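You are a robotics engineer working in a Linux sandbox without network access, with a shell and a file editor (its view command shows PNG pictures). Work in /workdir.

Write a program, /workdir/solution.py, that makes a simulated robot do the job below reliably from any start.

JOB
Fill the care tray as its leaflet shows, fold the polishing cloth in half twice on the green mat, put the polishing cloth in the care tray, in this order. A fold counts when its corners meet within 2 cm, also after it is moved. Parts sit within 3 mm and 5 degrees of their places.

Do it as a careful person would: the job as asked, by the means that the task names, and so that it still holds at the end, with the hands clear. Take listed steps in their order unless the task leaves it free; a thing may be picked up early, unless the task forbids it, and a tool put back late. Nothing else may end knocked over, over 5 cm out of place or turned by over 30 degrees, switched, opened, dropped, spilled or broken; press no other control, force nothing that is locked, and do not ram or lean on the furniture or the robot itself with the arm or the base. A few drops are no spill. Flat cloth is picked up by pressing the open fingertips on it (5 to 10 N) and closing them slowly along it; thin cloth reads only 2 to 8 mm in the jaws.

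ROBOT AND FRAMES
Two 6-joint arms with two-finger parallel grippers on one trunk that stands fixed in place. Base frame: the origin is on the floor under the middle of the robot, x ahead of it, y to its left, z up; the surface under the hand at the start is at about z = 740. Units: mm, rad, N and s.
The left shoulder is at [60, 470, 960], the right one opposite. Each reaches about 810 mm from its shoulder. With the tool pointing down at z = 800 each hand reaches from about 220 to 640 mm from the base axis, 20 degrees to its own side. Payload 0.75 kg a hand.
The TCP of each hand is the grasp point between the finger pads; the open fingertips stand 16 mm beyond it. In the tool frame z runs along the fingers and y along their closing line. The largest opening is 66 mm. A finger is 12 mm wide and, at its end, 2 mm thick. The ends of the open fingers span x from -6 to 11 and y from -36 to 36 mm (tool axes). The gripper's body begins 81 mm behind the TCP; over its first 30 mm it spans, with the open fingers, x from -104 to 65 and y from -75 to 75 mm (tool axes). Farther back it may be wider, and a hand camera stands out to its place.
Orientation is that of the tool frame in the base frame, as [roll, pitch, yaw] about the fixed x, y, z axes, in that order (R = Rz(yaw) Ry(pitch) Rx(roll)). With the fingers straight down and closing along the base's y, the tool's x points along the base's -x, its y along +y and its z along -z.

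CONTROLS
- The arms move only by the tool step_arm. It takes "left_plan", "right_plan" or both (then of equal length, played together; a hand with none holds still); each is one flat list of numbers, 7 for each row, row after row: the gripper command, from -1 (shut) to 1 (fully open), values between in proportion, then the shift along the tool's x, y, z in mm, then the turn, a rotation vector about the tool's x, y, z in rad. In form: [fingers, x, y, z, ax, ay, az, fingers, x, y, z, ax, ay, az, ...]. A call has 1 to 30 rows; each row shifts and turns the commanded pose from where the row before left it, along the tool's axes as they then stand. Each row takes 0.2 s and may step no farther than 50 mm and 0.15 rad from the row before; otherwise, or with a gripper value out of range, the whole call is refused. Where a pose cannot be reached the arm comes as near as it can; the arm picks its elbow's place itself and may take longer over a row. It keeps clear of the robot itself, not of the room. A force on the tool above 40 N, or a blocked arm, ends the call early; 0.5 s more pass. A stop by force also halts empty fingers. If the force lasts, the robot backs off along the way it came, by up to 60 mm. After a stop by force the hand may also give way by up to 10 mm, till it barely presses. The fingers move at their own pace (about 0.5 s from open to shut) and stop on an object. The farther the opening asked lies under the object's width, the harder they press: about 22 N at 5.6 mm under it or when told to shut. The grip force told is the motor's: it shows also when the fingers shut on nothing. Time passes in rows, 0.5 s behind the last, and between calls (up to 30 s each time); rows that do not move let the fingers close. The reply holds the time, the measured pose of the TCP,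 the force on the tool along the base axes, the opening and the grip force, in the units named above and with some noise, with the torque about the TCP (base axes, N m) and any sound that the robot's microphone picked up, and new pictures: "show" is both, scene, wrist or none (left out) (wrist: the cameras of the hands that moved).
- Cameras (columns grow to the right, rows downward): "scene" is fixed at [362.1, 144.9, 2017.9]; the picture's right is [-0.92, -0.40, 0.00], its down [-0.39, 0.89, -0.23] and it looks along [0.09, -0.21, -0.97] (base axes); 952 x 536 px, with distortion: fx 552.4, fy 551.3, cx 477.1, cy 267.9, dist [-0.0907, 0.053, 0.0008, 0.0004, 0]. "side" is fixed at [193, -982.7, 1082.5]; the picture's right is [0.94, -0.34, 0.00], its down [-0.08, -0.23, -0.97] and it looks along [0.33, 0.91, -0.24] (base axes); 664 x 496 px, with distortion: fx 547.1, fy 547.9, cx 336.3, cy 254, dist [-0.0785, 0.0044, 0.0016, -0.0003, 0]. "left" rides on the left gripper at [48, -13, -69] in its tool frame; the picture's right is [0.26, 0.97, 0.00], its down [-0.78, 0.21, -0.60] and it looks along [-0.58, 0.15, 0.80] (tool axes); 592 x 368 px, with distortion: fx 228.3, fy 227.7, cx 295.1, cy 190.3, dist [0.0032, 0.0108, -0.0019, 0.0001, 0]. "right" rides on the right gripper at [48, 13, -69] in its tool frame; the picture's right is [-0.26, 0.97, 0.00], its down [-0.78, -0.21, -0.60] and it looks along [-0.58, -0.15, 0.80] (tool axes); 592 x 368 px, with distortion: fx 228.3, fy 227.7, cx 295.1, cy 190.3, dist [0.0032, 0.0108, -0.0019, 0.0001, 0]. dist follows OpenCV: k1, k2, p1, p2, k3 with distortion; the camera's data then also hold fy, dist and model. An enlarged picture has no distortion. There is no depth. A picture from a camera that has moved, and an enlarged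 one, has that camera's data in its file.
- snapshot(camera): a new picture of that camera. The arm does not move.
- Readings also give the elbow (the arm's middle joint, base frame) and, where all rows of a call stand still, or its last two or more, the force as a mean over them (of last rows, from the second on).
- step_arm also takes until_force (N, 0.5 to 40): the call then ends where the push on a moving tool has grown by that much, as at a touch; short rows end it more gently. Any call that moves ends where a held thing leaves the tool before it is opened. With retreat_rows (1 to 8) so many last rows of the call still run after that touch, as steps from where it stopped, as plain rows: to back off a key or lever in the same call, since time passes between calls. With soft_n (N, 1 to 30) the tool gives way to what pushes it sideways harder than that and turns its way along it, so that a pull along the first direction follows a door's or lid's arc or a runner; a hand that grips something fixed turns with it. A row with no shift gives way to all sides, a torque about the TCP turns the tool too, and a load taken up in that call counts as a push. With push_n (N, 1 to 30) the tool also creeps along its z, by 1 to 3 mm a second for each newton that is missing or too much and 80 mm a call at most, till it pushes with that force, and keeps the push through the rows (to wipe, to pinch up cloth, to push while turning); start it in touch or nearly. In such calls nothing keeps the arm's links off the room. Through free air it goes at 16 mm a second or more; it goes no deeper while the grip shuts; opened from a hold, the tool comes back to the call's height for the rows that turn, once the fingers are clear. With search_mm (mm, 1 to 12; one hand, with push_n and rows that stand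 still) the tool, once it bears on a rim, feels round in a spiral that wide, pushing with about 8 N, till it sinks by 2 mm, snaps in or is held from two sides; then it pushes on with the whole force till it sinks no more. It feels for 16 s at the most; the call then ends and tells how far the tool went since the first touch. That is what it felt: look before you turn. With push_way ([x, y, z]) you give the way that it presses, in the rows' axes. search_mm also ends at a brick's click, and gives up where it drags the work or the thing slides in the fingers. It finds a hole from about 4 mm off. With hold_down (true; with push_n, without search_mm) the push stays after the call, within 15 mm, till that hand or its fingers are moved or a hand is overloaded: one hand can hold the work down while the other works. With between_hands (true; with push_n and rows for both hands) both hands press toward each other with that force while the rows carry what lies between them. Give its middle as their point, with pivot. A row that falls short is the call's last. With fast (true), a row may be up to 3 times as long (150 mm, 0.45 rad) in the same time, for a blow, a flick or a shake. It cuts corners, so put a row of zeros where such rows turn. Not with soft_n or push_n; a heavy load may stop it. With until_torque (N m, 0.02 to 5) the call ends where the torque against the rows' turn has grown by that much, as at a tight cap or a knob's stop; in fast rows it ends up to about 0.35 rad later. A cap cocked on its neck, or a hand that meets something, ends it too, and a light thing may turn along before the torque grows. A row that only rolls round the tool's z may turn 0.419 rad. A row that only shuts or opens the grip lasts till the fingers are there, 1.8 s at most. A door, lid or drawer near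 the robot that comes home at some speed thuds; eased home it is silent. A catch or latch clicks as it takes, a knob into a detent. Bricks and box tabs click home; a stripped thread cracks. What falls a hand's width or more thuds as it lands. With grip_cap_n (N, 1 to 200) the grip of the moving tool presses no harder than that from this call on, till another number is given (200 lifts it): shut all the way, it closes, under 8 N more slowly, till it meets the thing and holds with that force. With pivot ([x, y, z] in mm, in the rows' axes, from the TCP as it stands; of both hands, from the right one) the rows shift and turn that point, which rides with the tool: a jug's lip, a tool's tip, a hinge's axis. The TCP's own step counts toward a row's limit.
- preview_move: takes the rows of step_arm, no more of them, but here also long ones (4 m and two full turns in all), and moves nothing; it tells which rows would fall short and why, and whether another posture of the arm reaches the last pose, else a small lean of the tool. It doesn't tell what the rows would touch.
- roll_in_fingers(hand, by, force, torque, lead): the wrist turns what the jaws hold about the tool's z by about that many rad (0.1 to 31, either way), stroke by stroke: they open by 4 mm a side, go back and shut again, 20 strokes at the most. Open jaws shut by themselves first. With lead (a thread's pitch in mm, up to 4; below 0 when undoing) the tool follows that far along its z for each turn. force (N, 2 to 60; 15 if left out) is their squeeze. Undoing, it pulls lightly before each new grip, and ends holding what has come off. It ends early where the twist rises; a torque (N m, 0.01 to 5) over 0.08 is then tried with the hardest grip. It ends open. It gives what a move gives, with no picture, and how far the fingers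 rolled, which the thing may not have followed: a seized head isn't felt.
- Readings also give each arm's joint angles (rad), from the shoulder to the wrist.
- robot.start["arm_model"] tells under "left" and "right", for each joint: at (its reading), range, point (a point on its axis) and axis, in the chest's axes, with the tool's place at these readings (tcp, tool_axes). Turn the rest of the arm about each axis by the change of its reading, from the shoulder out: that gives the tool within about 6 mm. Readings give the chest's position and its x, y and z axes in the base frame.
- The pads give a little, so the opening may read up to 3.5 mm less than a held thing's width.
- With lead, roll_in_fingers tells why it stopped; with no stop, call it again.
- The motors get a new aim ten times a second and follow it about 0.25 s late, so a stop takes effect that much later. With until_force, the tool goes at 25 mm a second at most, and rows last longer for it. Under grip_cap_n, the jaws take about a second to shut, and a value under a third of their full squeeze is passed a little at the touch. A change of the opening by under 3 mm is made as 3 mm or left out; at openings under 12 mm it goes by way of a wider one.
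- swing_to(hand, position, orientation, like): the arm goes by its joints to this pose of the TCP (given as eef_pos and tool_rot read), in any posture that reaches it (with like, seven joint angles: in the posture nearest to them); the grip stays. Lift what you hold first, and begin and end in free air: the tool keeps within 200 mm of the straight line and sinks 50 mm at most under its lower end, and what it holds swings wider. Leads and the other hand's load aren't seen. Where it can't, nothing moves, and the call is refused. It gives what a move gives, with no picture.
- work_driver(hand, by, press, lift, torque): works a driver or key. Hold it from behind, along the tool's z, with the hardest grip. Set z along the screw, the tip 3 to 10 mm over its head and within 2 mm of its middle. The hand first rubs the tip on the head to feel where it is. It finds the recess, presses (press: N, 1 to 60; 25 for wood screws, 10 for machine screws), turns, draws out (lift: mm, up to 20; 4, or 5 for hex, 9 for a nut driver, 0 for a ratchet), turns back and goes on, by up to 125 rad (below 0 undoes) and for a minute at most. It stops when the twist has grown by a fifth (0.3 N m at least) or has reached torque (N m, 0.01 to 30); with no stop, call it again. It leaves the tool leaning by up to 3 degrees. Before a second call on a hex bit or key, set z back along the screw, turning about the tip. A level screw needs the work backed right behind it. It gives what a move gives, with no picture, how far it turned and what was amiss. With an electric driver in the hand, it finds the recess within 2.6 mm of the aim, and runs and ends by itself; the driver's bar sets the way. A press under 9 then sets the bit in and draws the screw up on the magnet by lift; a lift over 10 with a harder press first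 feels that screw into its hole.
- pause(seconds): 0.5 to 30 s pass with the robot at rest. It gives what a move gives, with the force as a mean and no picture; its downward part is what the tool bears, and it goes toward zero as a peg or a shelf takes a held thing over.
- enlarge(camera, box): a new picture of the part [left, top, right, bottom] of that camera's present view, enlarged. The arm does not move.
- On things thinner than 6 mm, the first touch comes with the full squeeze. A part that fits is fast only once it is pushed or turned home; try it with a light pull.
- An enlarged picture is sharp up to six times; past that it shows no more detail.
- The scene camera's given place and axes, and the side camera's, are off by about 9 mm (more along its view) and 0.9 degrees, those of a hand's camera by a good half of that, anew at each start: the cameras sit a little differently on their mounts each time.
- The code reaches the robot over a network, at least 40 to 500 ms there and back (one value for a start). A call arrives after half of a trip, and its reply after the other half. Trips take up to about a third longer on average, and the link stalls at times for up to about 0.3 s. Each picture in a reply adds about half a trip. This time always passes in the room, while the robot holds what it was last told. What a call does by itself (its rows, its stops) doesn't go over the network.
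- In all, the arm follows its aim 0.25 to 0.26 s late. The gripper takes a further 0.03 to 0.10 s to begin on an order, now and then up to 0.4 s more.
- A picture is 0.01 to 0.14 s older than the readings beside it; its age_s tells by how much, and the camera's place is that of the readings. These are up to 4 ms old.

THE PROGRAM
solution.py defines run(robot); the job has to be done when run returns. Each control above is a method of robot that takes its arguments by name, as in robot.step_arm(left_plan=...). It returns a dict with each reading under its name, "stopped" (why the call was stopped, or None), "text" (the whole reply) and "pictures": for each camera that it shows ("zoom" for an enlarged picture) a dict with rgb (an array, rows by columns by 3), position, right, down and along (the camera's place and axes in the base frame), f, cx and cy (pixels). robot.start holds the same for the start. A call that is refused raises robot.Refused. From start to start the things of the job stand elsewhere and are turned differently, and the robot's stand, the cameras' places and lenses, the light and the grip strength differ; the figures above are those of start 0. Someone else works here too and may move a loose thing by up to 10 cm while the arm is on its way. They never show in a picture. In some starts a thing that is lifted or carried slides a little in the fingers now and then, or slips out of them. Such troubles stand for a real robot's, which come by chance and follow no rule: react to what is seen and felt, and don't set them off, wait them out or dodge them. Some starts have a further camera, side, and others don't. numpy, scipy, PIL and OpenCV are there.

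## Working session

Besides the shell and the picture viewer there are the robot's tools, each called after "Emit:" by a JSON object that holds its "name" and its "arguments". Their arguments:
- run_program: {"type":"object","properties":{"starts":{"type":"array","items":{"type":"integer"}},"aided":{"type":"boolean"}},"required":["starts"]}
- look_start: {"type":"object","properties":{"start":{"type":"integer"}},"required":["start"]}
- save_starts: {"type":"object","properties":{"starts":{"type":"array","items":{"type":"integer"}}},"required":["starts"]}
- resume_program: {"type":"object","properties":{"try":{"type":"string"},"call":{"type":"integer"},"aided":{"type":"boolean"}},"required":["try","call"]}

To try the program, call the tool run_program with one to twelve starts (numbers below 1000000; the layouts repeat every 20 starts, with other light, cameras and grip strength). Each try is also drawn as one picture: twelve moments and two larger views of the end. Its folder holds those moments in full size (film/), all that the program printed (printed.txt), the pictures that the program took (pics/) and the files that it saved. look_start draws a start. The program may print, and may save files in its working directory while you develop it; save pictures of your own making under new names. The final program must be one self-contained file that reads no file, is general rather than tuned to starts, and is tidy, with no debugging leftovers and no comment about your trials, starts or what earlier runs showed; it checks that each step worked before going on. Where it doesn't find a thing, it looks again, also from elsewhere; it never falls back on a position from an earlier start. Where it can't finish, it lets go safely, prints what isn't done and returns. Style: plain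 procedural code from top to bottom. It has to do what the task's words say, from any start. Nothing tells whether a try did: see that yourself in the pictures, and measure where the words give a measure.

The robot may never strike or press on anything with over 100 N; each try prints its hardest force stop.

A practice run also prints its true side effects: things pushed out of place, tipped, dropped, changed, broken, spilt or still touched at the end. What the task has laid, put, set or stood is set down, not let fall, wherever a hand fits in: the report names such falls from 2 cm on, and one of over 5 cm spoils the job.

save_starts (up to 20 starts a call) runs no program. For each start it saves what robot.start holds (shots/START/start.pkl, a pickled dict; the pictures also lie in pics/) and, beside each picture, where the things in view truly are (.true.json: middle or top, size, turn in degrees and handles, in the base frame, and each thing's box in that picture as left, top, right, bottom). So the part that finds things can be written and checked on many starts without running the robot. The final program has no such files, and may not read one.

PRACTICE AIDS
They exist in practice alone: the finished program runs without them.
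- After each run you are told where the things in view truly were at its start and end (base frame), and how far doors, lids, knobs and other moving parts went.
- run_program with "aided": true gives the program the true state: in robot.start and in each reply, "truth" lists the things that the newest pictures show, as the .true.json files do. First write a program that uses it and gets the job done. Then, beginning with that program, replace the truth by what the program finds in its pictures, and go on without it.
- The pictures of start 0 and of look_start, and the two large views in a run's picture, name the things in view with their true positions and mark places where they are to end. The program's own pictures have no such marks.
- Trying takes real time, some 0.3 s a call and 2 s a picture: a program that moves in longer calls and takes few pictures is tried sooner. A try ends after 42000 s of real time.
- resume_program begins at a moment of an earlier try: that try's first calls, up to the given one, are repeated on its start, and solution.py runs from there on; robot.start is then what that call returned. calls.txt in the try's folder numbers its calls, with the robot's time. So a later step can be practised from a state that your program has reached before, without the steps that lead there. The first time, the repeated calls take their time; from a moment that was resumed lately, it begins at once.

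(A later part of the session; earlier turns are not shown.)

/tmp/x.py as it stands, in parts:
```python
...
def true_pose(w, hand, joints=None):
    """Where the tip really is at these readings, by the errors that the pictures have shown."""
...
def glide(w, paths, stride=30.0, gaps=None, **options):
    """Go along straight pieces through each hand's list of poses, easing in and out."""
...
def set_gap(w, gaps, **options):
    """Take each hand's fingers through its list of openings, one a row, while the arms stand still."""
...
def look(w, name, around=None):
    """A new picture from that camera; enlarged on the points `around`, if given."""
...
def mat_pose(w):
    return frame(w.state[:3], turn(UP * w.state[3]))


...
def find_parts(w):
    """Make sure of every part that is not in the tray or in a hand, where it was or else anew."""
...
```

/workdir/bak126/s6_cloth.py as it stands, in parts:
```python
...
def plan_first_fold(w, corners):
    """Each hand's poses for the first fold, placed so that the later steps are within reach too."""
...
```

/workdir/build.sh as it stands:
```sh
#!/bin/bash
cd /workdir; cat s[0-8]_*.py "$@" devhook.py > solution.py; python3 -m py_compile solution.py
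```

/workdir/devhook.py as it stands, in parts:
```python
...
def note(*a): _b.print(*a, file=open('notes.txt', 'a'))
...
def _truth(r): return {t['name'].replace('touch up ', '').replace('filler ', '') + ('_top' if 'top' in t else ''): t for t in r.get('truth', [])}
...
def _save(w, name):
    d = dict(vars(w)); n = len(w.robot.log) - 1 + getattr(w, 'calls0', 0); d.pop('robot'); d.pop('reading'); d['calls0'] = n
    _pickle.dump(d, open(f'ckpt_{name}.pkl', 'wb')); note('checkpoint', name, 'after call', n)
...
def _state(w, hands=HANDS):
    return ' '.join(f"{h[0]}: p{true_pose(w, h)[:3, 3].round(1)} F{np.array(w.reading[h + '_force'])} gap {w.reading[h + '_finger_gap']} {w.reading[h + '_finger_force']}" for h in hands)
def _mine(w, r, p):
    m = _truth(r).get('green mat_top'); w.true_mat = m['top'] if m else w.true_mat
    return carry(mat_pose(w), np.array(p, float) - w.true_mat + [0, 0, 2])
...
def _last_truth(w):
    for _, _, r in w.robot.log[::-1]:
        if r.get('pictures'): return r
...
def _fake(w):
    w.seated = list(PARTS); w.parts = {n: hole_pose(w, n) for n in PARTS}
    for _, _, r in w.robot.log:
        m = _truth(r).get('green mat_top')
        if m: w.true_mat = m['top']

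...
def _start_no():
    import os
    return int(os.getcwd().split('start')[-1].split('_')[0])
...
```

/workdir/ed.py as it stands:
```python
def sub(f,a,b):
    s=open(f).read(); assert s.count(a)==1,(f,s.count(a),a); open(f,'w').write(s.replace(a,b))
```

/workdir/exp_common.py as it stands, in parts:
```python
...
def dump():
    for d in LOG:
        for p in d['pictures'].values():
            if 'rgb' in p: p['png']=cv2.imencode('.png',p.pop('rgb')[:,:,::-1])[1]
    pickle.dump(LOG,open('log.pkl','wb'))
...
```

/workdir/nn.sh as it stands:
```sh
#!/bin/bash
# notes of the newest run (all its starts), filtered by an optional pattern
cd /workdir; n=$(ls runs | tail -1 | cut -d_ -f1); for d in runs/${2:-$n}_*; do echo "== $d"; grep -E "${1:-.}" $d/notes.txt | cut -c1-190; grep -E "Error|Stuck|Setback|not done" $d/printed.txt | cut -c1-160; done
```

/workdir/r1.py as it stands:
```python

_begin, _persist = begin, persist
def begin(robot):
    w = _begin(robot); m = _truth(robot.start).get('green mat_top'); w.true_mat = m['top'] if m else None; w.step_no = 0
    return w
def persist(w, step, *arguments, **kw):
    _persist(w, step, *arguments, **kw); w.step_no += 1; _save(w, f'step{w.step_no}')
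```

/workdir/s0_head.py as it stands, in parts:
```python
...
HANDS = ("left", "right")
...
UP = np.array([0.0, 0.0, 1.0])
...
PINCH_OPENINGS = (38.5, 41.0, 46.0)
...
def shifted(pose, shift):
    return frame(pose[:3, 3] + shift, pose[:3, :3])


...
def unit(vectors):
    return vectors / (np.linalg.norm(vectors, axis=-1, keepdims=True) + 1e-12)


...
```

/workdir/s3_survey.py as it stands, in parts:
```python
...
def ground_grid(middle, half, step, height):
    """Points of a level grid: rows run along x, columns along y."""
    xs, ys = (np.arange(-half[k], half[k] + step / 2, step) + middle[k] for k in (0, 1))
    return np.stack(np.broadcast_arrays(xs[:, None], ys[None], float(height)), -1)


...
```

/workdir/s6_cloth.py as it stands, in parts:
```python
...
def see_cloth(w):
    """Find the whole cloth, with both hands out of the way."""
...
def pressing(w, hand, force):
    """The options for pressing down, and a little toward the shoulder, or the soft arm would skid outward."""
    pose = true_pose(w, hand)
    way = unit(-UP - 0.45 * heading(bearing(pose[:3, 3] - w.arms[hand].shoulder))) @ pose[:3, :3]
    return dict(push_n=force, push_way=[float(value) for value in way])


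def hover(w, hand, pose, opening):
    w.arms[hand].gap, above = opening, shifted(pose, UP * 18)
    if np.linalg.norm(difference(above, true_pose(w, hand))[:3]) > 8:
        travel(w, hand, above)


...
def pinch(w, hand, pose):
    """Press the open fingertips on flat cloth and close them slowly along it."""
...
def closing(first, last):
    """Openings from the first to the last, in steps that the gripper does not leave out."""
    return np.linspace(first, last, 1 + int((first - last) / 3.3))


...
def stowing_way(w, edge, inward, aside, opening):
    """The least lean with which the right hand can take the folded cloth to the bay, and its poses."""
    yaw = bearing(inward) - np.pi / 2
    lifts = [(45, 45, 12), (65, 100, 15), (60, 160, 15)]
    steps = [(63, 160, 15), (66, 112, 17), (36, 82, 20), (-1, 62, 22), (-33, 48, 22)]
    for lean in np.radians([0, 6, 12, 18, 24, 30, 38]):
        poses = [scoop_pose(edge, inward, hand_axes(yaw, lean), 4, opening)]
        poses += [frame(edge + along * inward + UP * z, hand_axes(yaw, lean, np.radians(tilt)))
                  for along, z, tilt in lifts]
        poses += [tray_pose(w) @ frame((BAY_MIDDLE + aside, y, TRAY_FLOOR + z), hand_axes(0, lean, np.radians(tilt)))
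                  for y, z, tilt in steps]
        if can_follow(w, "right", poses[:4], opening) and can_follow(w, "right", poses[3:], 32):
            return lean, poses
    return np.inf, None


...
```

```bash
cd /workdir && ./nn.sh "SHAPE|FOLD|hanging|hang |SETBACK|checkpoint (flat|once|twice)|lifted|   shut|FORCED|   cloth" 128 | cut -c1-140
```

```text
== runs/128_start623
   shut l: p[367.8 328.  762.2] F[ 1.  -0.1  3.6] gap 49.9 32.7
   shut r: p[371.2   1.7 764.7] F[-3.  -5.4  1.1] gap 49.6 32.3
   shut l: p[395.2 412.9 768.7] F[ 0.7 -2.4  3.7] gap 22.3 32.7
   shut r: p[358.6  -0.1 769.5] F[ 0.3 -0.2  3.2] gap 22.3 32.6
   shut l: p[590.3 289.5 775. ] F[0.4 0.1 3.4] gap 29.6 33.1
   shut r: p[361.1  -1.2 775.6] F[-1.4 -0.9  1.3] gap 29.3 32.5
   shut l: p[497.6 269.1 784.4] F[-0.2  0.7  3.2] gap 14.5 30.2
   shut r: p[307.6   0.9 779.2] F[0.6 1.3 5.7] gap 14.5 30.1
   shut l: p[499.2 350.5 785.2] F[0.3 0.1 4.2] gap 14.5 30.1
   shut r: p[303.3   1.4 782.1] F[ 0.3 -0.2  5.4] gap 14.5 30.0
   shut l: p[421.5 255.3 775.6] F[0.  0.7 4.3] gap 14.8 29.8
   shut r: p[359.7  -2.8 776.2] F[-1.5 -1.9  1.1] gap 14.8 29.5
   shut l: p[313.  255.4 773.2] F[ 0.1 -0.7  3.9] gap 22.9 32.9
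   shut r: p[359.9  -1.  772.6] F[-0.8 -0.5  1.4] gap 14.8 29.5
   cloth [[-129, 150], [-138, -126], [148, -122], [159, 131]] area 770
SHAPE flat [[334, 186, 743], [325, -92, 743], [612, -88, 743], [622, 167, 743]] top 767.0 0.94
checkpoint flat0 after call 263
   shut 2.3 27
FORCED offset right
   shut 2.0 17
   hang 235.3 [2.3, 26.8, 2.0, 16.7]
   hanging [[4, 140, 29], [-18, -131, 47], [33, -121, 15], [20, 154, 33]]
   cloth [[-156, 154], [-156, -133], [-6, -128], [-13, 158]] area 439
FOLD1 gaps 17 42 [-2, -17, 0] [-39, -16, 1] top 761.0
checkpoint once0 after call 287
   shut 3.8 33
   lifted 3.2 33
SETBACK FORCED thin 306
   cloth [[-152, 153], [-155, -132], [0, -119], [-23, 167]] area 438
FOLD1 gaps 24 51 [-2, -24, 0] [-44, -25, 1] top 761.0
checkpoint once0s after call 309
   shut 1.7 33
   shut 0.0 24
   shut 2.0 23
   hang 246.1 [1.7, 32.6, 2.0, 23.1]
   hanging [[-38, 149, 3], [-44, -137, 3], [-85, -132, 197], [-84, 151, 194]]
   cloth [[-125, 152], [-124, -133], [139, -129], [147, 155]] area 773
SHAPE flat [[340, 190, 743], [339, -98, 743], [604, -94, 743], [613, 189, 745]] top 757.0 0.94
checkpoint flat1s after call 342
   shut 2.3 29
   shut 2.3 24
   hang 244.0 [2.3, 28.4, 2.3, 24.8]
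   hanging [[-3, 150, 44], [-2, -136, 48], [1, -140, 29], [4, 147, 16]]
   cloth [[-159, 152], [-150, -127], [-15, -139], [-4, 148]] area 438
FOLD1 gaps 31 21 [-31, 3, 0] [-21, 1, 0] top 768.0
checkpoint once1 after call 365
   shut 2.3 27
   shut 6.7 23
   shut 8.4 30
   shut 8.7 26
SETBACK the right hand did not get the cloth 401
   cloth [[-144, 154], [-143, -131], [-13, -130], [-5, 131]] area 381
FOLD1 gaps 34 38 [-27, 21, 0] [-38, -1, 0] top 766.0
checkpoint once2 after call 406
   shut 2.3 33
   shut 8.1 31
   shut 7.8 32
   shut 8.1 31
SETBACK the right hand did not get the cloth 446
   cloth [[-140, 158], [-137, -126], [-9, -122], [-32, 158]] area 360
FOLD1 gaps 30 39 [-17, 25, 0] [-39, -2, 0] top 775.0
checkpoint once3 after call 451
   shut 2.9 33
   lifted 2.6 33
SETBACK the left hand may hold only the upper layer 471
   cloth [[-137, 156], [-139, -125], [-9, -122], [-32, 159]] area 361
FOLD1 gaps 37 39 [-29, 22, 4] [-39, -2, 0] top 774.0
checkpoint once3s after call 474
   shut 2.9 34
   lifted 2.3 32
   cloth [[-144, 89], [-138, -37], [9, -30], [10, 90]] area 191
FOLD1 gaps 52 40 [-10, 12, 50] [-39, -7, 0] top 801.0
   cloth [[-141, 105], [-138, -34], [10, -27], [10, 120]] area 229
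FOLD2 worst 109 from FR: NR [-38, -6, 0] NL [-51, 31, 17] FL [-70, 81, 18] top 778.0
checkpoint twice3s after call 500
   layers [-6.   -1.95] 0 overhang 0 shift [0 0] apart 7.2
   cloth [[-141, 105], [-138, -34], [9, -27], [10, 120]] area 229
checkpoint twice3sq after call 505
carry: lean 6.0 overhang -2.9
   shut 3.2 33
SETBACK the right hand did not get the cloth 524
   cloth [[-141, 102], [-136, -34], [5, -31], [12, 114]] area 217
checkpoint twice3sq after call 527
carry: lean 12.0 overhang -2.9
   shut 3.8 33
   lifted 3.5 33
   cloth [[-19, -251], [-18, -389], [126, -385], [135, -245]] area 212
== runs/128_start624
   shut l: p[403.1 282.4 759.7] F[-0.6 -0.2  4.7] gap 49.3 32.5
   shut r: p[371.2   0.7 766.3] F[-0.9 -1.7  2.5] gap 49.7 33.0
   shut l: p[619.7 306.6 765.1] F[-3.7  0.9  2.2] gap 22.4 32.7
   shut r: p[359.5  -0.3 768.8] F[-1.  -1.7  0.1] gap 22.4 32.2
   shut l: p[299.7 205.5 774.6] F[-2.2  2.5  1.3] gap 29.7 31.9
   shut r: p[360.7   0.6 776.1] F[-0.7  0.   1. ] gap 29.7 33.3
   shut l: p[495.8 222.3 785. ] F[-0.1 -0.1  5.7] gap 14.7 30.4
   shut r: p[311.3   1.1 781. ] F[0.  1.6 4.2] gap 14.3 30.8
   shut l: p[493.6 301.9 783.5] F[-2.4  0.8  4.7] gap 14.3 31.7
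   shut r: p[309.    6.4 782.5] F[-0.3 -0.8  5.7] gap 14.7 30.8
   shut l: p[526.3 292.7 772.2] F[0.5 0.3 6.9] gap 15.0 29.9
   shut r: p[355.1   4.3 773.6] F[0.8 1.8 0.5] gap 15.0 29.7
   shut l: p[338.  359.  770.6] F[1.2 0.1 7. ] gap 22.8 33.1
   shut r: p[359.5   1.7 775. ] F[0.9 0.7 1.7] gap 15.0 30.0
   cloth [[-137, 131], [-136, -145], [150, -129], [151, 125]] area 769
SHAPE flat [[328, 120, 742], [330, -158, 742], [616, -141, 742], [616, 115, 742]] top 767.0 0.94
checkpoint flat0 after call 265
   shut 2.1 29
   shut 2.4 18
   hang 249.2 [2.1, 29.4, 2.4, 18.2]
   hanging [[14, 155, 29], [8, -130, 24], [19, -128, 25], [17, 156, 32]]
   cloth [[-158, 154], [-159, -132], [-16, -131], [-15, 155]] area 416
FOLD1 gaps 3 4 [0, -2, -2] [0, 1, -4] top 749.0
checkpoint once0 after call 289
   shut 4.5 33
   lifted 4.5 32
SETBACK FORCED thin 309
   cloth [[-156, 152], [-158, -133], [-16, -131], [-24, 155]] area 409
FOLD1 gaps 2 3 [-2, 0, 0] [0, 1, -3] top 762.0
checkpoint once0s after call 312
   shut 3.8 32
   shut 3.1 32
   shut 2.4 28
   hang 251.4 [3.1, 33.3, 2.4, 27.2]
   hanging [[-103, 157, 177], [-80, -34, 3], [-97, -130, 200], [-94, 149, 178]]
   cloth [[14, 156], [-96, -33], [129, -129], [111, 161]] area 467
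FOLD1 gaps 18 247 [-1, 18, 0] [-228, 97, -3] top 763.0
checkpoint once1s after call 341
   shut 3.5 33
   shut 2.8 33
   hang 238.4 [3.5, 33.1, 2.4, 33.4]
   hanging [[-81, 153, 170], [-139, -45, 8], [-117, -143, 189], [-82, 140, 163]]
   cloth [[98, 194], [-80, -20], [131, -109], [133, 177]] area 434
FOLD1 gaps 42 228 [18, 38, -2] [-211, 89, 1] top 767.0
checkpoint once2s after call 364
   shut 5.2 21
   shut 4.9 33
   shut 4.5 32
SETBACK the left hand did not get the cloth 399
   cloth [[104, 193], [-78, -9], [133, -107], [136, 174]] area 420
FOLD1 gaps 44 232 [16, 40, 10] [-210, 100, 1] top 768.0
checkpoint once3s after call 404
== runs/128_start625
   shut l: p[616.7 324.5 764.3] F[1.7 0.  5.4] gap 49.2 32.0
   shut r: p[325.7  -1.2 767.7] F[-0.4 -0.8  1.8] gap 49.6 32.5
   shut l: p[377.2 259.4 765.9] F[-0.1  0.2  4. ] gap 22.2 32.5
   shut r: p[321.7  -1.2 770.2] F[1.4 0.4 1.1] gap 22.2 32.5
   shut l: p[294.2 397.5 774.2] F[-1.2 -0.3  7.5] gap 29.6 33.3
SETBACK the oil bottle slipped out of the left hand 120
   shut l: p[299.2 255.3 773.8] F[-0.3  0.1  1.5] gap 29.2 32.5
   shut r: p[319.1  -1.7 777.5] F[0.3 0.1 1.3] gap 29.2 33.2
SETBACK the oil bottle did not go into its hole 185
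   shut r: p[329.    9.2 776.1] F[-0.9 -2.2  1. ] gap 29.2 32.7
   shut l: p[451.7 224.6 784.9] F[ 0.3 -0.5  4. ] gap 14.4 30.4
   shut r: p[263.7  18.  781.2] F[-0.8 -1.2  2.1] gap 14.4 30.3
   shut l: p[453.1 306.  784.1] F[ 0.  -0.4  5.5] gap 14.4 30.5
   shut r: p[267.   17.2 782.3] F[-0.6 -0.9  4. ] gap 14.4 30.5
   shut l: p[528.2 285.3 770.5] F[0.7 0.1 2.7] gap 14.8 29.8
   shut r: p[316.7  -0.3 774.8] F[-0.9 -1.7  0. ] gap 14.8 29.8
   shut l: p[427.4 372.5 773. ] F[-0.3 -0.1  4.9] gap 14.8 29.1
   shut r: p[318.6   2.8 774.5] F[-3.4 -3.7  1. ] gap 14.8 29.6
   cloth [[-136, 147], [-141, -130], [145, -119], [151, 134]] area 768
SHAPE flat [[284, 137, 743], [284, -140, 743], [570, -128, 743], [572, 127, 743]] top 767.0 0.93
checkpoint flat0 after call 326
FORCED offset left
   shut 1.9 26
   shut 2.2 26
   hang 246.2 [1.9, 25.9, 2.2, 26.0]
   hanging [[46, 164, 28], [48, -120, 22], [59, -117, 24], [52, 168, 29]]
   cloth [[-112, 165], [-118, -122], [24, -122], [29, 164]] area 411
FOLD1 gaps 2 3 [-2, 0, -1] [2, 2, -1] top 751.0
checkpoint once0 after call 349
   shut 5.2 33
   lifted 5.2 33
SETBACK FORCED thin 369
   cloth [[-114, 160], [-117, -123], [26, -122], [19, 165]] area 408
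FOLD1 gaps 3 3 [-3, 0, -1] [2, 2, -1] top 760.0
checkpoint once0s after call 372
   shut 2.2 24
   shut 1.9 31
   hang 242.5 [2.2, 24.9, 1.9, 31.4]
   hanging [[-10, 163, 3], [4, -123, 4], [-46, -121, 203], [-65, 160, 173]]
   cloth [[-89, 157], [-87, -128], [189, -122], [154, 160]] area 745
SHAPE flat [[333, 148, 743], [336, -138, 743], [611, -130, 750], [563, 148, 743]] top 763.0 0.9
checkpoint flat1s after call 396
   shut 2.2 34
   shut 1.9 33
   hang 245.0 [2.2, 32.8, 1.9, 33.1]
   hanging [[52, 181, 65], [44, -104, 25], [58, -128, 28], [60, 155, 19]]
   cloth [[-111, 162], [-115, -124], [24, -134], [39, 149]] area 432
FOLD1 gaps 52 28 [-44, 27, 0] [2, 28, -3] top 762.0
checkpoint once1 after call 423
   shut 2.6 23
   lifted 2.2 23
SETBACK the left hand may hold only the upper layer 443
   cloth [[-108, 160], [-116, -123], [23, -135], [32, 148]] area 424
FOLD1 gaps 47 29 [-43, 19, 5] [2, 29, -3] top 760.0
checkpoint once1s after call 446
   shut 1.9 28
   shut 1.9 29
   hang 245.4 [1.9, 27.2, 1.9, 28.7]
   hanging [[-13, 164, 3], [-12, -119, 3], [-52, -124, 180], [-71, 164, 176]]
   cloth [[-88, 163], [-86, -119], [161, -115], [154, 171]] area 708
SHAPE flat [[334, 154, 743], [339, -130, 743], [569, -124, 743], [567, 161, 743]] top 764.0 0.86
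checkpoint flat2s after call 470
   shut 1.9 26
   shut 2.2 26
   hang 246.6 [1.9, 25.7, 2.2, 26.8]
   hanging [[62, 167, 63], [61, -117, 45], [56, -130, 29], [63, 156, 18]]
   cloth [[-114, 160], [-118, -123], [31, -130], [43, 154]] area 444
FOLD1 gaps 58 26 [-56, 13, 0] [-23, 12, 0] top 764.0
checkpoint once2 after call 493
   shut 3.3 33
   lifted 3.3 33
SETBACK the left hand may hold only the upper layer 512
   cloth [[-107, 165], [-118, -121], [34, -121], [31, 163]] area 436
FOLD1 gaps 57 25 [-57, 3, -1] [-24, 7, 1] top 767.0
checkpoint once2s after call 515
   shut 1.9 27
   shut 3.0 30
   hang 247.0 [1.9, 26.8, 3.0, 31.2]
   hanging [[6, 68, 18], [-70, -114, 196], [-56, -126, 176], [-71, 163, 173]]
   cloth [[21, 129], [51, -114], [166, -112], [160, 170]] area 370
FOLD1 gaps 142 16 [-93, -108, 0] [10, 11, 5] top 773.0
checkpoint once3s after call 539
```

```bash
cd /workdir; cat d108.py; python3 d108.py 116 121 122 | cut -c1-170
```

```text
import glob,re,sys,pickle,numpy as np
R=[]
for d in sorted(sum([glob.glob(f'runs/{r}_start*') for r in sys.argv[1:]],[])):
    try: t=open(d+'/notes.txt').read().split('carry: lean')[0]
    except: continue
    for n,b in enumerate(t.split('fold 2:')[1:]):
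        num=lambda tag:[float(x) for x in re.findall(r'-?\d+\.?\d*',re.search(tag+r'(.*)',b)[1])]
        try: f,j,s=num('felt'),num('jog'),num('swept'); sh=num('shut')
        except: continue
        sw=b[b.index('jog'):b.index('swept')].split('\n')[1:]
        seq=' '.join('S' if '!!' in l else re.sub(r'.*step (\d+) \[ *\S+ +(\S+) *\].*',r'\2',l) for l in sw if 'step' in l or '!!' in l)
        l=num('lifted')[0] if 'lifted' in b else -1
        ld=re.findall(r'land \w+ \[(.*?)\]',b)[-1].split()
        R.append((j[2],f"{d[5:8]}_{d[-3:]}#{n} ld {float(ld[0]):4.1f} th {j[0]:.1f} felt {f[1]:.0f} jog {j[2]:4.1f} z{j[3]:4.1f} | {seq:36s}| {s[1]:4.1f} sh {sh[0]} {sh[1]:.0f} l {l}"))
for _,r in sorted(R): print(r)
121_547#0 ld  0.9 th 1.8 felt 37 jog 23.9 z 1.6 | -0.1 0. -0.6 0.5 -1.6 -1.9          | 33.1 sh 2.6 16 l 2.4
116_514#0 ld  2.5 th 1.4 felt 37 jog 31.7 z 1.4 | -151.3 -151.5 -151.3 -150.5 -152.8 S -154.1| 30.6 sh 5.0 28 l 4.9
116_518#0 ld  2.2 th 0.9 felt 37 jog 32.2 z 0.9 | -103. -102.9 -103. -102.8 -103.3 -106.1| 31.2 sh 5.4 20 l 5.4
122_595#0 ld -1.2 th 1.8 felt 39 jog 32.5 z 0.3 | -0.6 1. 1.1 0.6 -2.6 -3.7           | 28.3 sh 4.8 33 l 4.8
122_600#0 ld -1.2 th 1.4 felt 36 jog 32.6 z 4.9 | -0. -0.9 -0.8 3. -2.1 -2.5          | 28.6 sh 6.2 13 l 6.2
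122_588#0 ld -3.2 th 2.0 felt 41 jog 33.2 z 0.4 | -1. -0.3 0.2 0.3 -0.3 -4.5          | 34.9 sh 4.9 32 l 4.9
116_527#0 ld -1.3 th 1.4 felt 40 jog 33.3 z 1.8 | -169.9 -169.8 -169.7 -167.8 S -169.1 -171.1| 33.0 sh 4.8 33 l 4.8
116_521#0 ld -0.7 th 1.6 felt 40 jog 33.5 z 0.3 | -44.4 -45.1 -44.9 -44.1 -44.3 -47.2 | 33.6 sh 4.6 33 l 4.6
122_593#0 ld -0.3 th 1.6 felt 40 jog 33.5 z 0.8 | -0.2 0.1 0.3 0.6 -0.6 -2.7          | 30.6 sh 4.8 33 l 4.8
121_553#0 ld -2.0 th 0.9 felt 39 jog 33.6 z 1.7 | 0.8 -0.7 -0.1 0.8 1.3 -4.6          | 31.0 sh 4.5 33 l 4.5
116_516#0 ld -0.5 th 1.1 felt 41 jog 34.2 z 1.2 | -96.1 -96.1 -95.9 -96.1 -95.5 -94.5 | 39.4 sh 4.8 24 l 4.8
122_590#0 ld  0.2 th 2.0 felt 39 jog 34.3 z 1.3 | -1.7 1.4 -0.4 1.2 1.6 -2.7          | 38.5 sh 9.2 21 l -1
121_544#0 ld -1.7 th 1.4 felt 40 jog 34.4 z 0.8 | 0.4 -0.5 0. 2.1 1.5 -1.1            | 37.4 sh 5.1 33 l 4.8
121_556#0 ld -1.3 th 1.5 felt 40 jog 34.4 z 0.9 | -0.1 -0.2 -0.1 0.5 -0.8 -2.8        | 32.1 sh 4.5 33 l 4.5
122_590#2 ld  1.7 th 1.8 felt 40 jog 34.4 z 1.2 | -0. 0.3 0.6 3.6 0. -4.2             | 34.4 sh 9.4 21 l -1
116_512#0 ld -2.0 th 1.4 felt 38 jog 34.5 z 0.3 | -102.2 -102.6 -101.7 -101.6 -102. -101.9| 34.7 sh 4.5 30 l 4.5
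122_583#0 ld -1.4 th 1.4 felt 39 jog 34.7 z 0.7 | 0.1 -0.3 0.1 2.8 1.5 -0.2           | 39.3 sh 4.9 33 l 4.9
121_541#1 ld -0.4 th 1.3 felt 40 jog 34.8 z 0.7 | -0.2 0. 0.3 -0.1 -1.2 5.1           | 41.5 sh 2.6 28 l 2.6
116_523#0 ld  0.8 th 1.6 felt 39 jog 35.0 z 0.5 | -158.9 -159.5 -159.1 -155.7 -158.2 -162.2| 32.3 sh 4.8 33 l 4.8
122_580#0 ld -0.1 th 1.2 felt 38 jog 35.4 z 4.5 | -0.6 0.3 0.1 1.1 -0.5 -1.9          | 33.6 sh 5.0 26 l 4.7
116_519#0 ld -0.9 th 1.5 felt 40 jog 35.5 z 0.6 | -107.6 -107.5 -107. -103.9 -104.1 -107.1| 35.8 sh 4.5 33 l 4.5
121_541#0 ld  0.6 th 1.3 felt 38 jog 35.5 z 0.6 | 0.2 -0.5 1.5 0.5 3.3 -4.5           | 36.1 sh 2.6 25 l 2.6
121_558#0 ld -1.6 th 1.2 felt 40 jog 35.7 z 0.3 | 0.7 -0.2 0.4 -0.1 -0.6 -2.5         | 34.2 sh 6.0 17 l 4.9
122_582#0 ld  1.0 th 1.7 felt 38 jog 35.7 z 1.6 | -0.5 0.1 -0.5 0.3 -0.2 -3.7         | 30.6 sh 4.3 33 l 4.3
121_545#0 ld -2.7 th 1.1 felt 41 jog 35.9 z 1.1 | 0.2 -1. -0. -0.1 2.3 -2.4           | 36.3 sh 5.5 21 l 5.2
116_520#0 ld -2.1 th 0.9 felt 39 jog 36.0 z 5.0 | 3.7 2.9 2.8 3. 3. 1.                | 31.8 sh 5.3 24 l 5.1
121_548#0 ld -0.2 th 1.2 felt 38 jog 36.0 z 0.4 | -0.5 -1. -0.1 0.9 2.3 -0.9          | 36.4 sh 4.4 30 l 4.2
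121_540#0 ld -0.9 th 1.1 felt 37 jog 36.2 z 4.3 | -1.1 -0.4 -0.2 0.2 -0.3 -1.8        | 32.2 sh 4.9 24 l 4.9
121_547#1 ld -1.4 th 1.6 felt 40 jog 36.7 z 1.9 | 0.3 -0.3 0.1 1. -0.2 -3.1           | 34.2 sh 6.6 14 l 3.7
122_587#0 ld  2.4 th 0.9 felt 38 jog 36.7 z 2.7 | -1.7 -1.3 -0.3 -0.2 -0.2 -0.7       | 33.4 sh 4.6 33 l 4.6
116_513#0 ld -2.3 th 1.9 felt 40 jog 37.0 z 1.2 | -104.7 -104.8 -105.3 -105.3 -106.5 -109.2| 32.2 sh 4.6 31 l 4.6
122_581#0 ld -1.5 th 1.7 felt 38 jog 37.0 z 0.9 | -0.6 -0.1 0. -0.2 -0.6 -3.9         | 31.5 sh 5.3 22 l 5.3
122_596#0 ld  0.7 th 1.8 felt 39 jog 37.4 z 0.8 | -0.3 0.7 -0.4 0.7 -2.5 -4.1         | 31.3 sh 5.2 23 l 5.2
122_590#4 ld -0.4 th 1.3 felt 39 jog 37.6 z 1.3 | -0.3 0.5 -1.6 1.7 1.9 -1.9          | 37.2 sh 3.7 21 l 2.9
116_515#0 ld -1.5 th 0.7 felt 39 jog 37.9 z 1.9 | -167.6 -167.3 -168.3 -169.2 -168.4 -167.5| 36.9 sh 4.8 33 l 4.8
121_550#0 ld -0.3 th 2.0 felt 40 jog 37.9 z 1.4 | -1.1 0.6 0.9 1.9 -1.4 -0.7          | 37.8 sh 5.2 17 l 4.1
122_585#0 ld -2.8 th 1.1 felt 41 jog 38.2 z 1.1 | -0.5 0.3 -0. -0.3 0.7 -3.1          | 35.1 sh 6.5 12 l 6.5
122_590#1 ld  0.3 th 0.8 felt 39 jog 38.3 z 2.0 | -0.6 -0.3 -0.9 -0.3 0.9 -3.4        | 34.8 sh 2.8 15 l 2.6
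121_560#0 ld -2.3 th 1.1 felt 39 jog 38.7 z 4.8 | -1.3 -0.7 1.3 0.6 0.3 0.3           | 38.1 sh 4.8 33 l 4.8
121_542#0 ld -0.6 th 1.3 felt 40 jog 39.2 z 0.9 | 0.1 -1.4 -0.1 0.9 0.3 0.9           | 39.2 sh 5.1 23 l 5.1
116_517#0 ld -0.9 th 1.3 felt 41 jog 40.7 z 0.7 | -97.6 -99. -99.2 -99.3 -99.3 -101.7 | 35.5 sh 6.7 11 l 6.7
122_590#3 ld -2.8 th 1.3 felt 41 jog 41.0 z 1.6 | -0.2 0. -1.3 0.5 2.6 -3.5           | 38.7 sh 9.2 21 l -1
```

```bash
cd /workdir && for f in runs/*/notes.txt; do g=$(grep -m1 "FOLD1 gaps" $f); [ -z "$g" ] && continue; a=$(echo $g | awk '{print ($3>$4)?$3:$4}'); r=${f#runs/}; r=${r%%_*}; if [ $((10#$r)) -ge 85 ] && [ $a -gt 5 ]; then echo "$f"; grep -m12 -E "land |HANG|hang |closed|   shut [0-9]|weak|!! .*left the tool|FOLD1" $f | sed -n '1,/FOLD1/p' | cut -c1-100 | tr '\n' '|' | tr -s ' '; echo; fi; done
```

```text
runs/085_start184/notes.txt
 land left [-1.1 2.5]| land left [ 1.5 -1.9]| !! 62 stopped in row 12 (left hand): the held thing left the tool; the commanded pose is now the | shut 2.2 33| land right [ 0.9 -2. ]| shut 1.9 33| hang 247.8 [1.9, 33.0, 1.9, 32.7]| HANG near, far [114, 132, 135, 133]|FOLD1 gaps 28 6 [-26, 9, 0] [2, 6, -1] top 767.0|
runs/085_start190/notes.txt
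FOLD1 gaps 288 286 [-288, 11, 0] [-286, -12, 0] top 767.0|
runs/093_start206/notes.txt
 land left [-3.9 -4.9]| land left [2.2 2.5]| land left [-0.2 -0. ]| closed 2.9 33| shut 2.9 33|FOLD1 gaps 17 6 [-3, -16, -3] [0, -6, -2] top 771.0|
runs/099_start414/notes.txt
FOLD1 gaps 8 8 [8, -2, 0] [-3, -7, -1] top 774.0|FOLD1 gaps 9 8 [9, -2, 0] [-3, -7, -1] top 774.0|
runs/100_start414/notes.txt
 land left [-0.8 0.8]| weak 6.5 7.0|FOLD1 gaps 15 5 [15, -1, -1] [-2, -5, -1] top 766.0|
runs/101_start413/notes.txt
 land left [-2.3 -3.1]| land left [1.7 0.6]| weak 5.9 4.7|FOLD1 gaps 5 6 [-1, -5, 0] [-2, -6, -1] top 760.0|
runs/102_start413/notes.txt
FOLD1 gaps 10 6 [-3, -3, -9] [-2, -6, -1] top 775.0|FOLD1 gaps 10 6 [-3, -4, -9] [-2, -6, -1] top 774.0|
runs/111_start503/notes.txt
 land left [0.4 1.2]| closed 2.9 33| shut 2.9 33| land left [-0.1 -0.4]| closed 3.2 32| shut 3.2 34|FOLD1 gaps 7 8 [-1, -7, 1] [-2, -8, -1] top 774.0|
runs/121_start541/notes.txt
 land left [-1.9 2.9]| land left [ 0.3 -2.4]| land left [ 0.4 -1.1]| closed 2.3 10| weak 2.3 10.1| shut 2.0 25| land right [-0.8 -0.8]| closed 2.3 11| weak 2.3 10.7| shut 2.0 25| hang 247.6 [2.0, 25.4, 2.0, 24.9]| HANG near, far [116, 130, 135, 132]|
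runs/121_start547/notes.txt
 land left [-0.4 2.2]| closed 2.6 4| shut 2.2 25| land right [-1.6 -3.5]| land right [1.5 4. ]| land right [ 0.8 -0.3]| closed 2.6 7| weak 2.4 5.7| shut 2.2 22| hang 238.6 [2.2, 25.0, 2.2, 20.5]| HANG near, far [147, 110, 135, 133]|FOLD1 gaps 16 11 [10, -11, -7] [0, -11, -2] top 760.0|
runs/128_start623/notes.txt
 land left [ 0.2 -1. ]| !! 269 stopped in row 7 (left hand): the held thing left the tool; the commanded pose is now the | closed 2.6 9| weak 2.6 9.1| shut 2.3 27| land right [1.3 1.5]| !! 275 stopped in row 13 (right hand): the held thing left the tool; the commanded pose is now th| closed 2.0 16| shut 2.0 17| hang 235.3 [2.3, 26.8, 2.0, 16.7]| HANG near, far [134, 130, 111, 143]|FOLD1 gaps 17 42 [-2, -17, 0] [-39, -16, 1] top 761.0|
```

```bash
cd /workdir && cat d103.py; python3 d103.py 096 098 104 108 116 121 122 127 128 2>&1 | cut -c1-150 | awk 'NR<=22 || NR>110' | head -70; grep -h -m1 "   hang " runs/{096,098,104,108,116,121,122}_*/notes.txt | awk '{print $2}' | sort -n | tr '\n' ' '
```

```text
import sys,pickle,glob,re,numpy as np,types
src=''.join(open(f).read() for f in sorted(glob.glob('s[0-8]_*.py'))); G={'note':lambda *a:None}; exec(src,G); g=types.SimpleNamespace(**G)
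out=[]
for d in sorted(sum([glob.glob(f'runs/{r}_start*') for r in sys.argv[1:]],[])):
    try:
        t=open(d+'/notes.txt').read(); h=eval(re.search(r'HANG near, far (.*)',t)[1])
        ck=re.findall(r'checkpoint (\w+) after call (\d+)',t[:t.index('plan [')])[-1]
        w=types.SimpleNamespace(**pickle.load(open(f'{d}/ckpt_{ck[0]}.pkl','rb'))); L=pickle.load(open(d+'/log.pkl','rb'))
    except Exception as e: continue
    C=None; seen=set(); last=None
    for k in range(int(ck[1]),len(L)):
        n,kw,r=L[k]
        c=[x for x in r.get('truth',[]) if x['name']=='polishing cloth']
        if c and not seen and r['pictures']: C=g.carry(g.mat_pose(w),np.array(c[0]['own_corners'],float)-w.true_mat+[0,0,2])
        if n=='step_arm' and kw.get("push_n")==9.0:
            hand='left' if 'left_plan' in kw else 'right'
            if hand in seen: continue
            seen.add(hand); a,b=(C[0],C[3]) if hand=='left' else (C[1],C[2]); mid=(a+b)/2; far=g.unit(b-a); inw=np.cross(far,g.UP)*g.SIDE[hand]
            P=[]
            for rr in (last,r,L[k+1][2]):
                w.reading=rr; p=g.true_pose(w,hand); P.append(((p[:3,3]-mid)@far,(p[:3,3]-mid)@inw,p[2,3]-g.bench_z(w),np.degrees(np.arcsin(p[2,1])),np.degrees(np.arcsin(abs(p[:3,1]@inw))),np.degrees(np.arccos(-p[2,2]))))
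            hh=h[:2] if hand=='left' else h[2:]
            out.append((hand,P[0][0],f"{d[5:8]}_{d[-3:]} {hand[0]} along {P[0][0]:4.1f} {P[1][0]:4.1f} {P[2][0]:4.1f} in {P[0][1]:4.1f} {P[1][1]:4.1f} {P[2][1]:4.1f} z {P[0][2]:3.1f} {P[1][2]:3.1f} {P[2][2]:3.1f} roll {P[0][3]:4.1f} {P[1][3]:4.1f} lean {P[0][5]:.0f} hang {hh} {'<<<' if abs(hh[0]-hh[1])>6 else ''}",P))
        if 'left_eef_pos' in r: last=r
        if len(seen)==2: break
pickle.dump(out,open('v/pinches.pkl','wb'))
for hand in ('left','right'):
    R=sorted(x for x in out if x[0]==hand); A=np.array([x[3] for x in R]); print(hand,len(R)); print(A.mean(0).round(1)); print(A.std(0).round(1))
    for i,x in enumerate(R):
        if i<4 or i>=len(R)-4 or '<<<' in x[2]: print(x[2])
left 77
[[ 0.5 23.8  6.4  0.   1.8 18. ]
 [-0.6 25.7  6.1  0.7  1.8 18.9]
 [-1.4 24.6  6.3  0.4  1.7 18.4]]
[[1.5 1.6 0.9 0.2 0.6 4.6]
 [2.  1.8 0.7 0.3 0.6 4.9]
 [1.9 1.8 0.7 0.4 0.6 4.8]]
122_600 l along -2.3 -5.4 -5.8 in 21.9 27.1 26.0 z 10.8 7.7 7.8 roll  0.0  0.9 lean 32 hang [134, 133] 
104_466 l along -2.0 -5.3 -6.0 in 23.1 25.7 24.0 z 4.8 5.0 5.2 roll -0.1  0.7 lean 16 hang [132, 130] 
122_580 l along -1.9 -4.0 -4.7 in 21.5 25.4 24.6 z 8.3 7.3 7.3 roll -0.0  0.7 lean 32 hang [134, 133] 
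104_473 l along -1.9 -3.0 -4.5 in 23.8 25.9 24.1 z 6.1 6.1 6.3 roll  0.0  0.7 lean 16 hang [134, 133] 
121_541 l along -1.7 -4.9 -5.4 in 23.9 24.0 23.1 z 6.1 6.0 6.0 roll -0.0  0.7 lean 20 hang [116, 130] <<<
122_590 l along  2.7  0.2 -0.7 in 23.3 24.7 23.7 z 6.4 6.1 6.3 roll  0.6  0.6 lean 16 hang [132, 131] 
121_547 l along  3.0  2.6  2.0 in 22.4 22.0 21.2 z 6.6 6.8 6.8 roll  0.3  0.6 lean 16 hang [147, 110] <<<
127_622 l along  4.3  1.6  0.8 in 19.7 22.5 21.5 z 4.6 4.3 4.8 roll -0.2  0.6 lean 16 hang [132, 131] 
128_625 l along  6.2  4.2  3.7 in 24.5 26.2 24.6 z 6.7 6.3 6.7 roll  0.4  0.5 lean 16 hang [133, 132] 
right 77
[[ 0.7 22.2  7.1 -0.1  3.1 17.4]
 [-0.6 24.   6.  -1.   3.2 18.3]
 [-1.4 22.9  6.2 -0.6  3.  17.9]]
[[1.7 1.3 2.5 0.2 0.3 2.2]
 [2.2 1.6 0.6 0.4 0.3 2.4]
238.6 241.8 242.1 242.1 242.8 243.5 243.7 243.7 243.8 243.8 243.9 244.2 244.2 244.4 244.4 244.5 244.6 244.7 244.8 245.2 245.3 245.4 245.7 245.8 245.8 245.9 245.9 245.9 246.0 246.0 246.1 246.2 246.2 246.2 246.3 246.4 246.5 246.6 246.6 246.8 246.9 247.0 247.0 247.1 247.2 247.2 247.2 247.2 247.2 247.3 247.4 247.5 247.5 247.6 247.9 248.0 248.2 248.3 248.4 248.6 248.6 248.8 248.8 248.9 249.0 249.1 249.4 249.7 249.8 249.8 249.9 250.9 251.0 
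```

```bash
cd /workdir && mkdir -p bak128 && cp s[0-8]_*.py bak128/ && for f in s[0-8]_*.py; do diff bak126/$f $f > /dev/null || { echo "== $f"; diff bak126/$f $f | grep '^<' ; }; done; sed -n '/^def look(/,/^def /p' s2_eye.py; grep -n "def is_cloth" -A12 s*_*.py | cut -d- -f3-
```

```text
== s0_head.py
== s3_survey.py
<         scooped_again=False,
== s6_cloth.py
<         if shut_on_cloth(w, hand, 1.2, 5.5, 1.0):
< def first_way(w, hand, grip, half, offset):
<     """The price of the least leaning poses by which a hand takes its end of the middle line to the front, and these."""
<     side = SIDE[hand]
<     for price, first, last in sorted((abs(first - 20) + abs(last - 20) + abs(first - last), first, last)
<                                      for first in range(16, 45, 4) for last in range(4, 29, 4)):
<         poses = [grip @ frame(0, turn([0, -np.radians(first), 0]))]
<         for x, z, tilt, slack in FIRST_FOLD:
<             lean = np.radians(np.interp(x, (-60, 10), (last, first)))
< def plan_first_fold(w, corners):
<     """Each hand's poses for the first fold, placed so that the later steps are within reach too."""
<     middles = {"left": corners[[0, 3]].mean(0), "right": corners[[1, 2]].mean(0)}
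<     across, leftward = unit(middles["left"] - middles["right"]), mat_pose(w)[:3, 1]
<     size = np.linalg.norm(corners[[0, 1]] - corners[[3, 2]], axis=1).mean()
<     grips = {hand: frame(middles[hand] - side * PINCH_INSET * across, hand_axes(bearing(-side * across)))
<              for hand, side in SIDE.items()}
<             ways = {hand: first_way(w, hand, grips[hand], size / 2 - PINCH_INSET + 5, offset) for hand in HANDS}
<         raise Stuck("the cloth is out of reach")
< def fold_first(w, corners, points):
<     """Pinch both ends of the middle line, lift till the halves hang together, and lay them down toward the robot."""
<     ways = plan_first_fold(w, corners)
<     if thin and not w.scooped_again:
<         w.scooped_again = True
<     w.lower_edge, w.lower_corner, w.leftward, w.overhang = goal, corners[2], -inward, None
< def square_cloth(w):
<     corners, points = see_cloth(w)
<     steps = [(55, 160, 15), (58, 112, 17), (26, 82, 20), (-12, 62, 22), (-44, 48, 22)]
< def change_cloth(w, work, before, after):
<     """Do this work on the cloth, if it has the shape for it, and see what has come of it."""
<     corners, points = see_cloth(w)
<     if cloth_shape(w, corners, points) == before:
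<             work(w, corners, points)
<         corners, points = see_cloth(w)
<     shape = cloth_shape(w, corners, points)
<     _judge(w, {'folded once': 'FOLD1', 'folded twice': 'FOLD2', 'in the tray': 'BAY'}[after])
<     if shape == before:
<         raise Setback(f"the cloth is still {before}")
<     if shape != after:
<         raise Stuck(f"the cloth is {shape} instead of {after}")
== s7_run.py
< def persist(w, step, *arguments, tries=8):
<               ("folding the cloth once", change_cloth, fold_first, "flat", "folded once"),
<               ("folding it a second time", change_cloth, fold_second, "folded once", "folded twice"),
<               ("squaring its corners", square_cloth),
<               ("putting it in the tray", change_cloth, stow_cloth, "folded twice", "in the tray")]
def look(w, name, around=None):
    """A new picture from that camera; enlarged on the points `around`, if given."""
    if around is None:
        view = make_view(call(w, "snapshot", camera=name)["pictures"][name], name)
    else:
        whole = w.lenses[name]
        whole.joints = None
        place_view(w, whole)
        pixels, size = project(whole, around), whole.size
        half = size / 2 * np.clip((np.ptp(pixels, axis=0) / size).max(), 1 / 6, 0.9)
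        middle = np.clip((pixels.min(0) + pixels.max(0)) / 2, half, size - half)
        box = [float(value) for value in np.r_[middle - half, middle + half]]
        view = make_view(call(w, "enlarge", camera=name, box=box)["pictures"]["zoom"], name)
    if name == "scene":
        place_view(w, view)
        return view
    arm, view.joints = w.arms[name], read_joints(w, name)
    pose = chain(arm, view.joints)[0]
    if arm.last_look is not None:
        travel = difference(pose, arm.last_look)
        loosen(w, name, np.exp(-np.linalg.norm(travel[:3]) / 150 - np.linalg.norm(travel[3:]) - 0.01))
    arm.last_look = pose
    place_view(w, view)
    for block in finger_blocks(w.reading[name + "_finger_gap"]):
        hide(view, carry(view.pose @ np.linalg.inv(arm.lens), block), int(2 + view.focal[0] / 200))
    return view


# ---------------------------------------------------------------- edges
# An outline is an array of rows: a point on an edge, the way along the edge, the way inward.

def straight(start, end, inward, count):
s3_survey.py:47:def is_cloth(w, view, points):
    red, green, blue = against_mat(w, view, points)
    return (green - blue > 0.38) & (np.abs(red - green - 0.31) < 0.2)


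def largest_patch(mask):
    labels, count = ndimage.label(mask)
    return labels == 1 + np.bincount(labels.ravel())[1:].argmax() if count else mask


def find_mat(w, view):
    grid = ground_grid((500, 0), (400, 700), 4, bench_z(w))
    colours = colours_at(view, grid)
```

```bash
cd /workdir && cp bak126/s[0-8]_*.py . && python3 - <<'EOF'
from ed import sub
sub('s6_cloth.py', "[(55, 160, 15), (58, 112, 17), (26, 82, 20), (-12, 62, 22), (-44, 48, 22)]", "[(63, 160, 15), (66, 112, 17), (36, 82, 20), (-1, 62, 22), (-33, 48, 22)]")
EOF
sed -n '/^def first_way/,/^def folding_poses/p;/^def change_cloth/,$p' s6_cloth.py
cat > p10.py <<'EOF'

_PIN = []
def unpinch(w, hand, force, wide):
    set_gap(w, {hand: [0, 0, 0, *closing(wide, 6)[::-1], wide]}, **pressing(w, hand, force))
    note('   unpinched', _state(w, [hand]))
    glide(w, {hand: [shifted(true_pose(w, hand), UP * 30)]}, 8)
def run(robot):
    w = begin(robot); persist(w, survey)
    find_parts(w); w.step_no = 8; n = _start_no()
    corners, points = see_cloth(w)
    try: plan_first_fold(w, corners)
    except Stuck: note('FAKE'); _fake(w)
    sides = lambda C: (np.linalg.norm(C[[0, 1]] - C[[3, 2]], axis=1).round(), np.linalg.norm(C[[0, 3]] - C[[1, 2]], axis=1).round())
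    for k, offsets in enumerate([(0, 0), (-6, 7), (7, -6), (-7, -7), (8, 8)]):
        corners, points = see_cloth(w); r = _last_truth(w); c = _truth(r)['polishing cloth']; C0 = _mine(w, r, c['own_corners'])
        note('CYCLE', k, 'sides', *sides(C0), 'top', c['top_z']); _save(w, f'cycle{k}')
        ways = plan_first_fold(w, corners)
        for hand in HANDS: hover(w, hand, ways[hand][0], PINCH_OPENINGS[0])
        for hand, off in zip(HANDS, offsets): pinch(w, hand, shifted(ways[hand][0], mat_pose(w)[:3, 0] * off))
        view = look(w, 'scene', ground_grid(corners.mean(0), (175, 175), 20, corners[0, 2]).reshape(-1, 3))
        r = _last_truth(w); C = _mine(w, r, _truth(r)['polishing cloth']['own_corners']); far = unit(C0[[3, 2]].mean(0) - C0[[0, 1]].mean(0))
        for hand, (a, b), off in zip(HANDS, ((0, 3), (1, 2)), offsets):
            tip = true_pose(w, hand)[:3, 3]
            note('PINCHED', hand, 'asked', off, 'tip', round((tip - (C0[a] + C0[b]) / 2) @ far, 1), 'near', round((tip - C[a]) @ far, 1), 'far', round((C[b] - tip) @ far, 1), 'skew', round(((C[a] + C[b]) / 2 - tip) @ far, 1), 'gap', w.reading[hand + '_finger_gap'])
        _PIN.append(dict(k=k, call=len(w.robot.log) - 1, corners=corners, C0=C0, C=C, tips={h: true_pose(w, h) for h in HANDS})); _pickle.dump(_PIN, open('pin.pkl', 'wb'))
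        for hand in HANDS[::-1]: unpinch(w, hand, (6.0, 9.0)[n % 2], (46.0, 54.0)[n // 2 % 2])
    persist(w, change_cloth, fold_first, "flat", "folded once")
EOF
./build.sh r1.py p10.py
```

```text
def first_way(w, hand, grip, half, offset):
    """The price of the least leaning poses by which a hand takes its end of the middle line to the front, and these."""
    side = SIDE[hand]
    for price, first, last in sorted((abs(first - 20) + abs(last - 20) + abs(first - last), first, last)
                                     for first in range(16, 45, 4) for last in range(4, 29, 4)):
        poses = [grip @ frame(0, turn([0, -np.radians(first), 0]))]
        for x, z, tilt, slack in FIRST_FOLD:
            lean = np.radians(np.interp(x, (-60, 10), (last, first)))
            axes = turn([0, -np.radians(tilt), 0]) @ hand_axes(-side * np.pi / 2, lean)
            poses.append(mat_pose(w) @ frame(offset + (x, side * (half - slack), z), axes))
        poses.insert(-1, poses[-2] @ frame(UP * -35))
        if can_follow(w, hand, poses, 30):
            return price, poses
    return np.inf, None


def plan_first_fold(w, corners):
    """Each hand's poses for the first fold, placed so that the later steps are within reach too."""
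    middles = {"left": corners[[0, 3]].mean(0), "right": corners[[1, 2]].mean(0)}
    across, leftward = unit(middles["left"] - middles["right"]), mat_pose(w)[:3, 1]
    size = np.linalg.norm(corners[[0, 1]] - corners[[3, 2]], axis=1).mean()
    grips = {hand: frame(middles[hand] - side * PINCH_INSET * across, hand_axes(bearing(-side * across)))
             for hand, side in SIDE.items()}
    best = (np.inf, None)
    for shift in (10, 20, 0, -10, -20):
        offset = np.array([max(-10, NEAREST_CREASE - w.state[0] - FIRST_FOLD[-2][0]), shift, 0])
        middle = carry(mat_pose(w), offset + (FIRST_FOLD[-2][0] + 56, 0, MAT_TOP))
        later = second_way(w, middle + leftward * CLOTH_SIZE / 2, -leftward, CLOTH_SIZE)[0]
        later += 2 * np.degrees(stowing_way(w, middle - leftward * CLOTH_SIZE / 2, leftward, 0, SCOOP_OPENING)[0])
        if later < best[0]:
            ways = {hand: first_way(w, hand, grips[hand], size / 2 - PINCH_INSET + 5, offset) for hand in HANDS}
            price = later + sum(price for price, _ in ways.values()) + abs(shift - 14) / 2
            note('   plan', offset, round(later, 1), [price for price, _ in ways.values()])
            best = min(best, (price, {hand: poses for hand, (_, poses) in ways.items()}), key=lambda plan: plan[0])
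    if best[1] is None:
        raise Stuck("the cloth is out of reach")
    return best[1]


def fold_first(w, corners, points):
    """Pinch both ends of the middle line, lift till the halves hang together, and lay them down toward the robot."""
    ways = plan_first_fold(w, corners)
    for hand in HANDS:
        hover(w, hand, ways[hand][0], PINCH_OPENINGS[0])
    check_unmoved(w, points)
    for hand in HANDS:
        pinch(w, hand, ways[hand][0])
    glide(w, {hand: [shifted(true_pose(w, hand), UP * 90), ways[hand][1]] for hand in HANDS}, 15)
    note('   hang', np.linalg.norm((true_pose(w, 'left') - true_pose(w, 'right'))[:3, 3]).round(1), [w.reading[h + k] for h in HANDS for k in ('_finger_gap', '_finger_force')])
    _hang(w)
    glide(w, {hand: ways[hand][1:6] for hand in HANDS}, 12)
    glide(w, {hand: ways[hand][6:7] for hand in HANDS})
    release(w, {hand: [true_pose(w, hand) @ frame(UP * -35), ways[hand][-1]] for hand in HANDS}, 22)


def folding_poses(goal, inward, lean, tilt):
def change_cloth(w, work, before, after):
    """Do this work on the cloth, if it has the shape for it, and see what has come of it."""
    corners, points = see_cloth(w)
    if cloth_shape(w, corners, points) == before:
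        try:
            work(w, corners, points)
        finally:
            put_cloth_back(w)
        corners, points = see_cloth(w)
    shape = cloth_shape(w, corners, points)
    _judge(w, {'folded once': 'FOLD1', 'folded twice': 'FOLD2', 'in the tray': 'BAY'}[after])
    if shape == before:
        raise Setback(f"the cloth is still {before}")
    if shape != after:
        raise Stuck(f"the cloth is {shape} instead of {after}")
```

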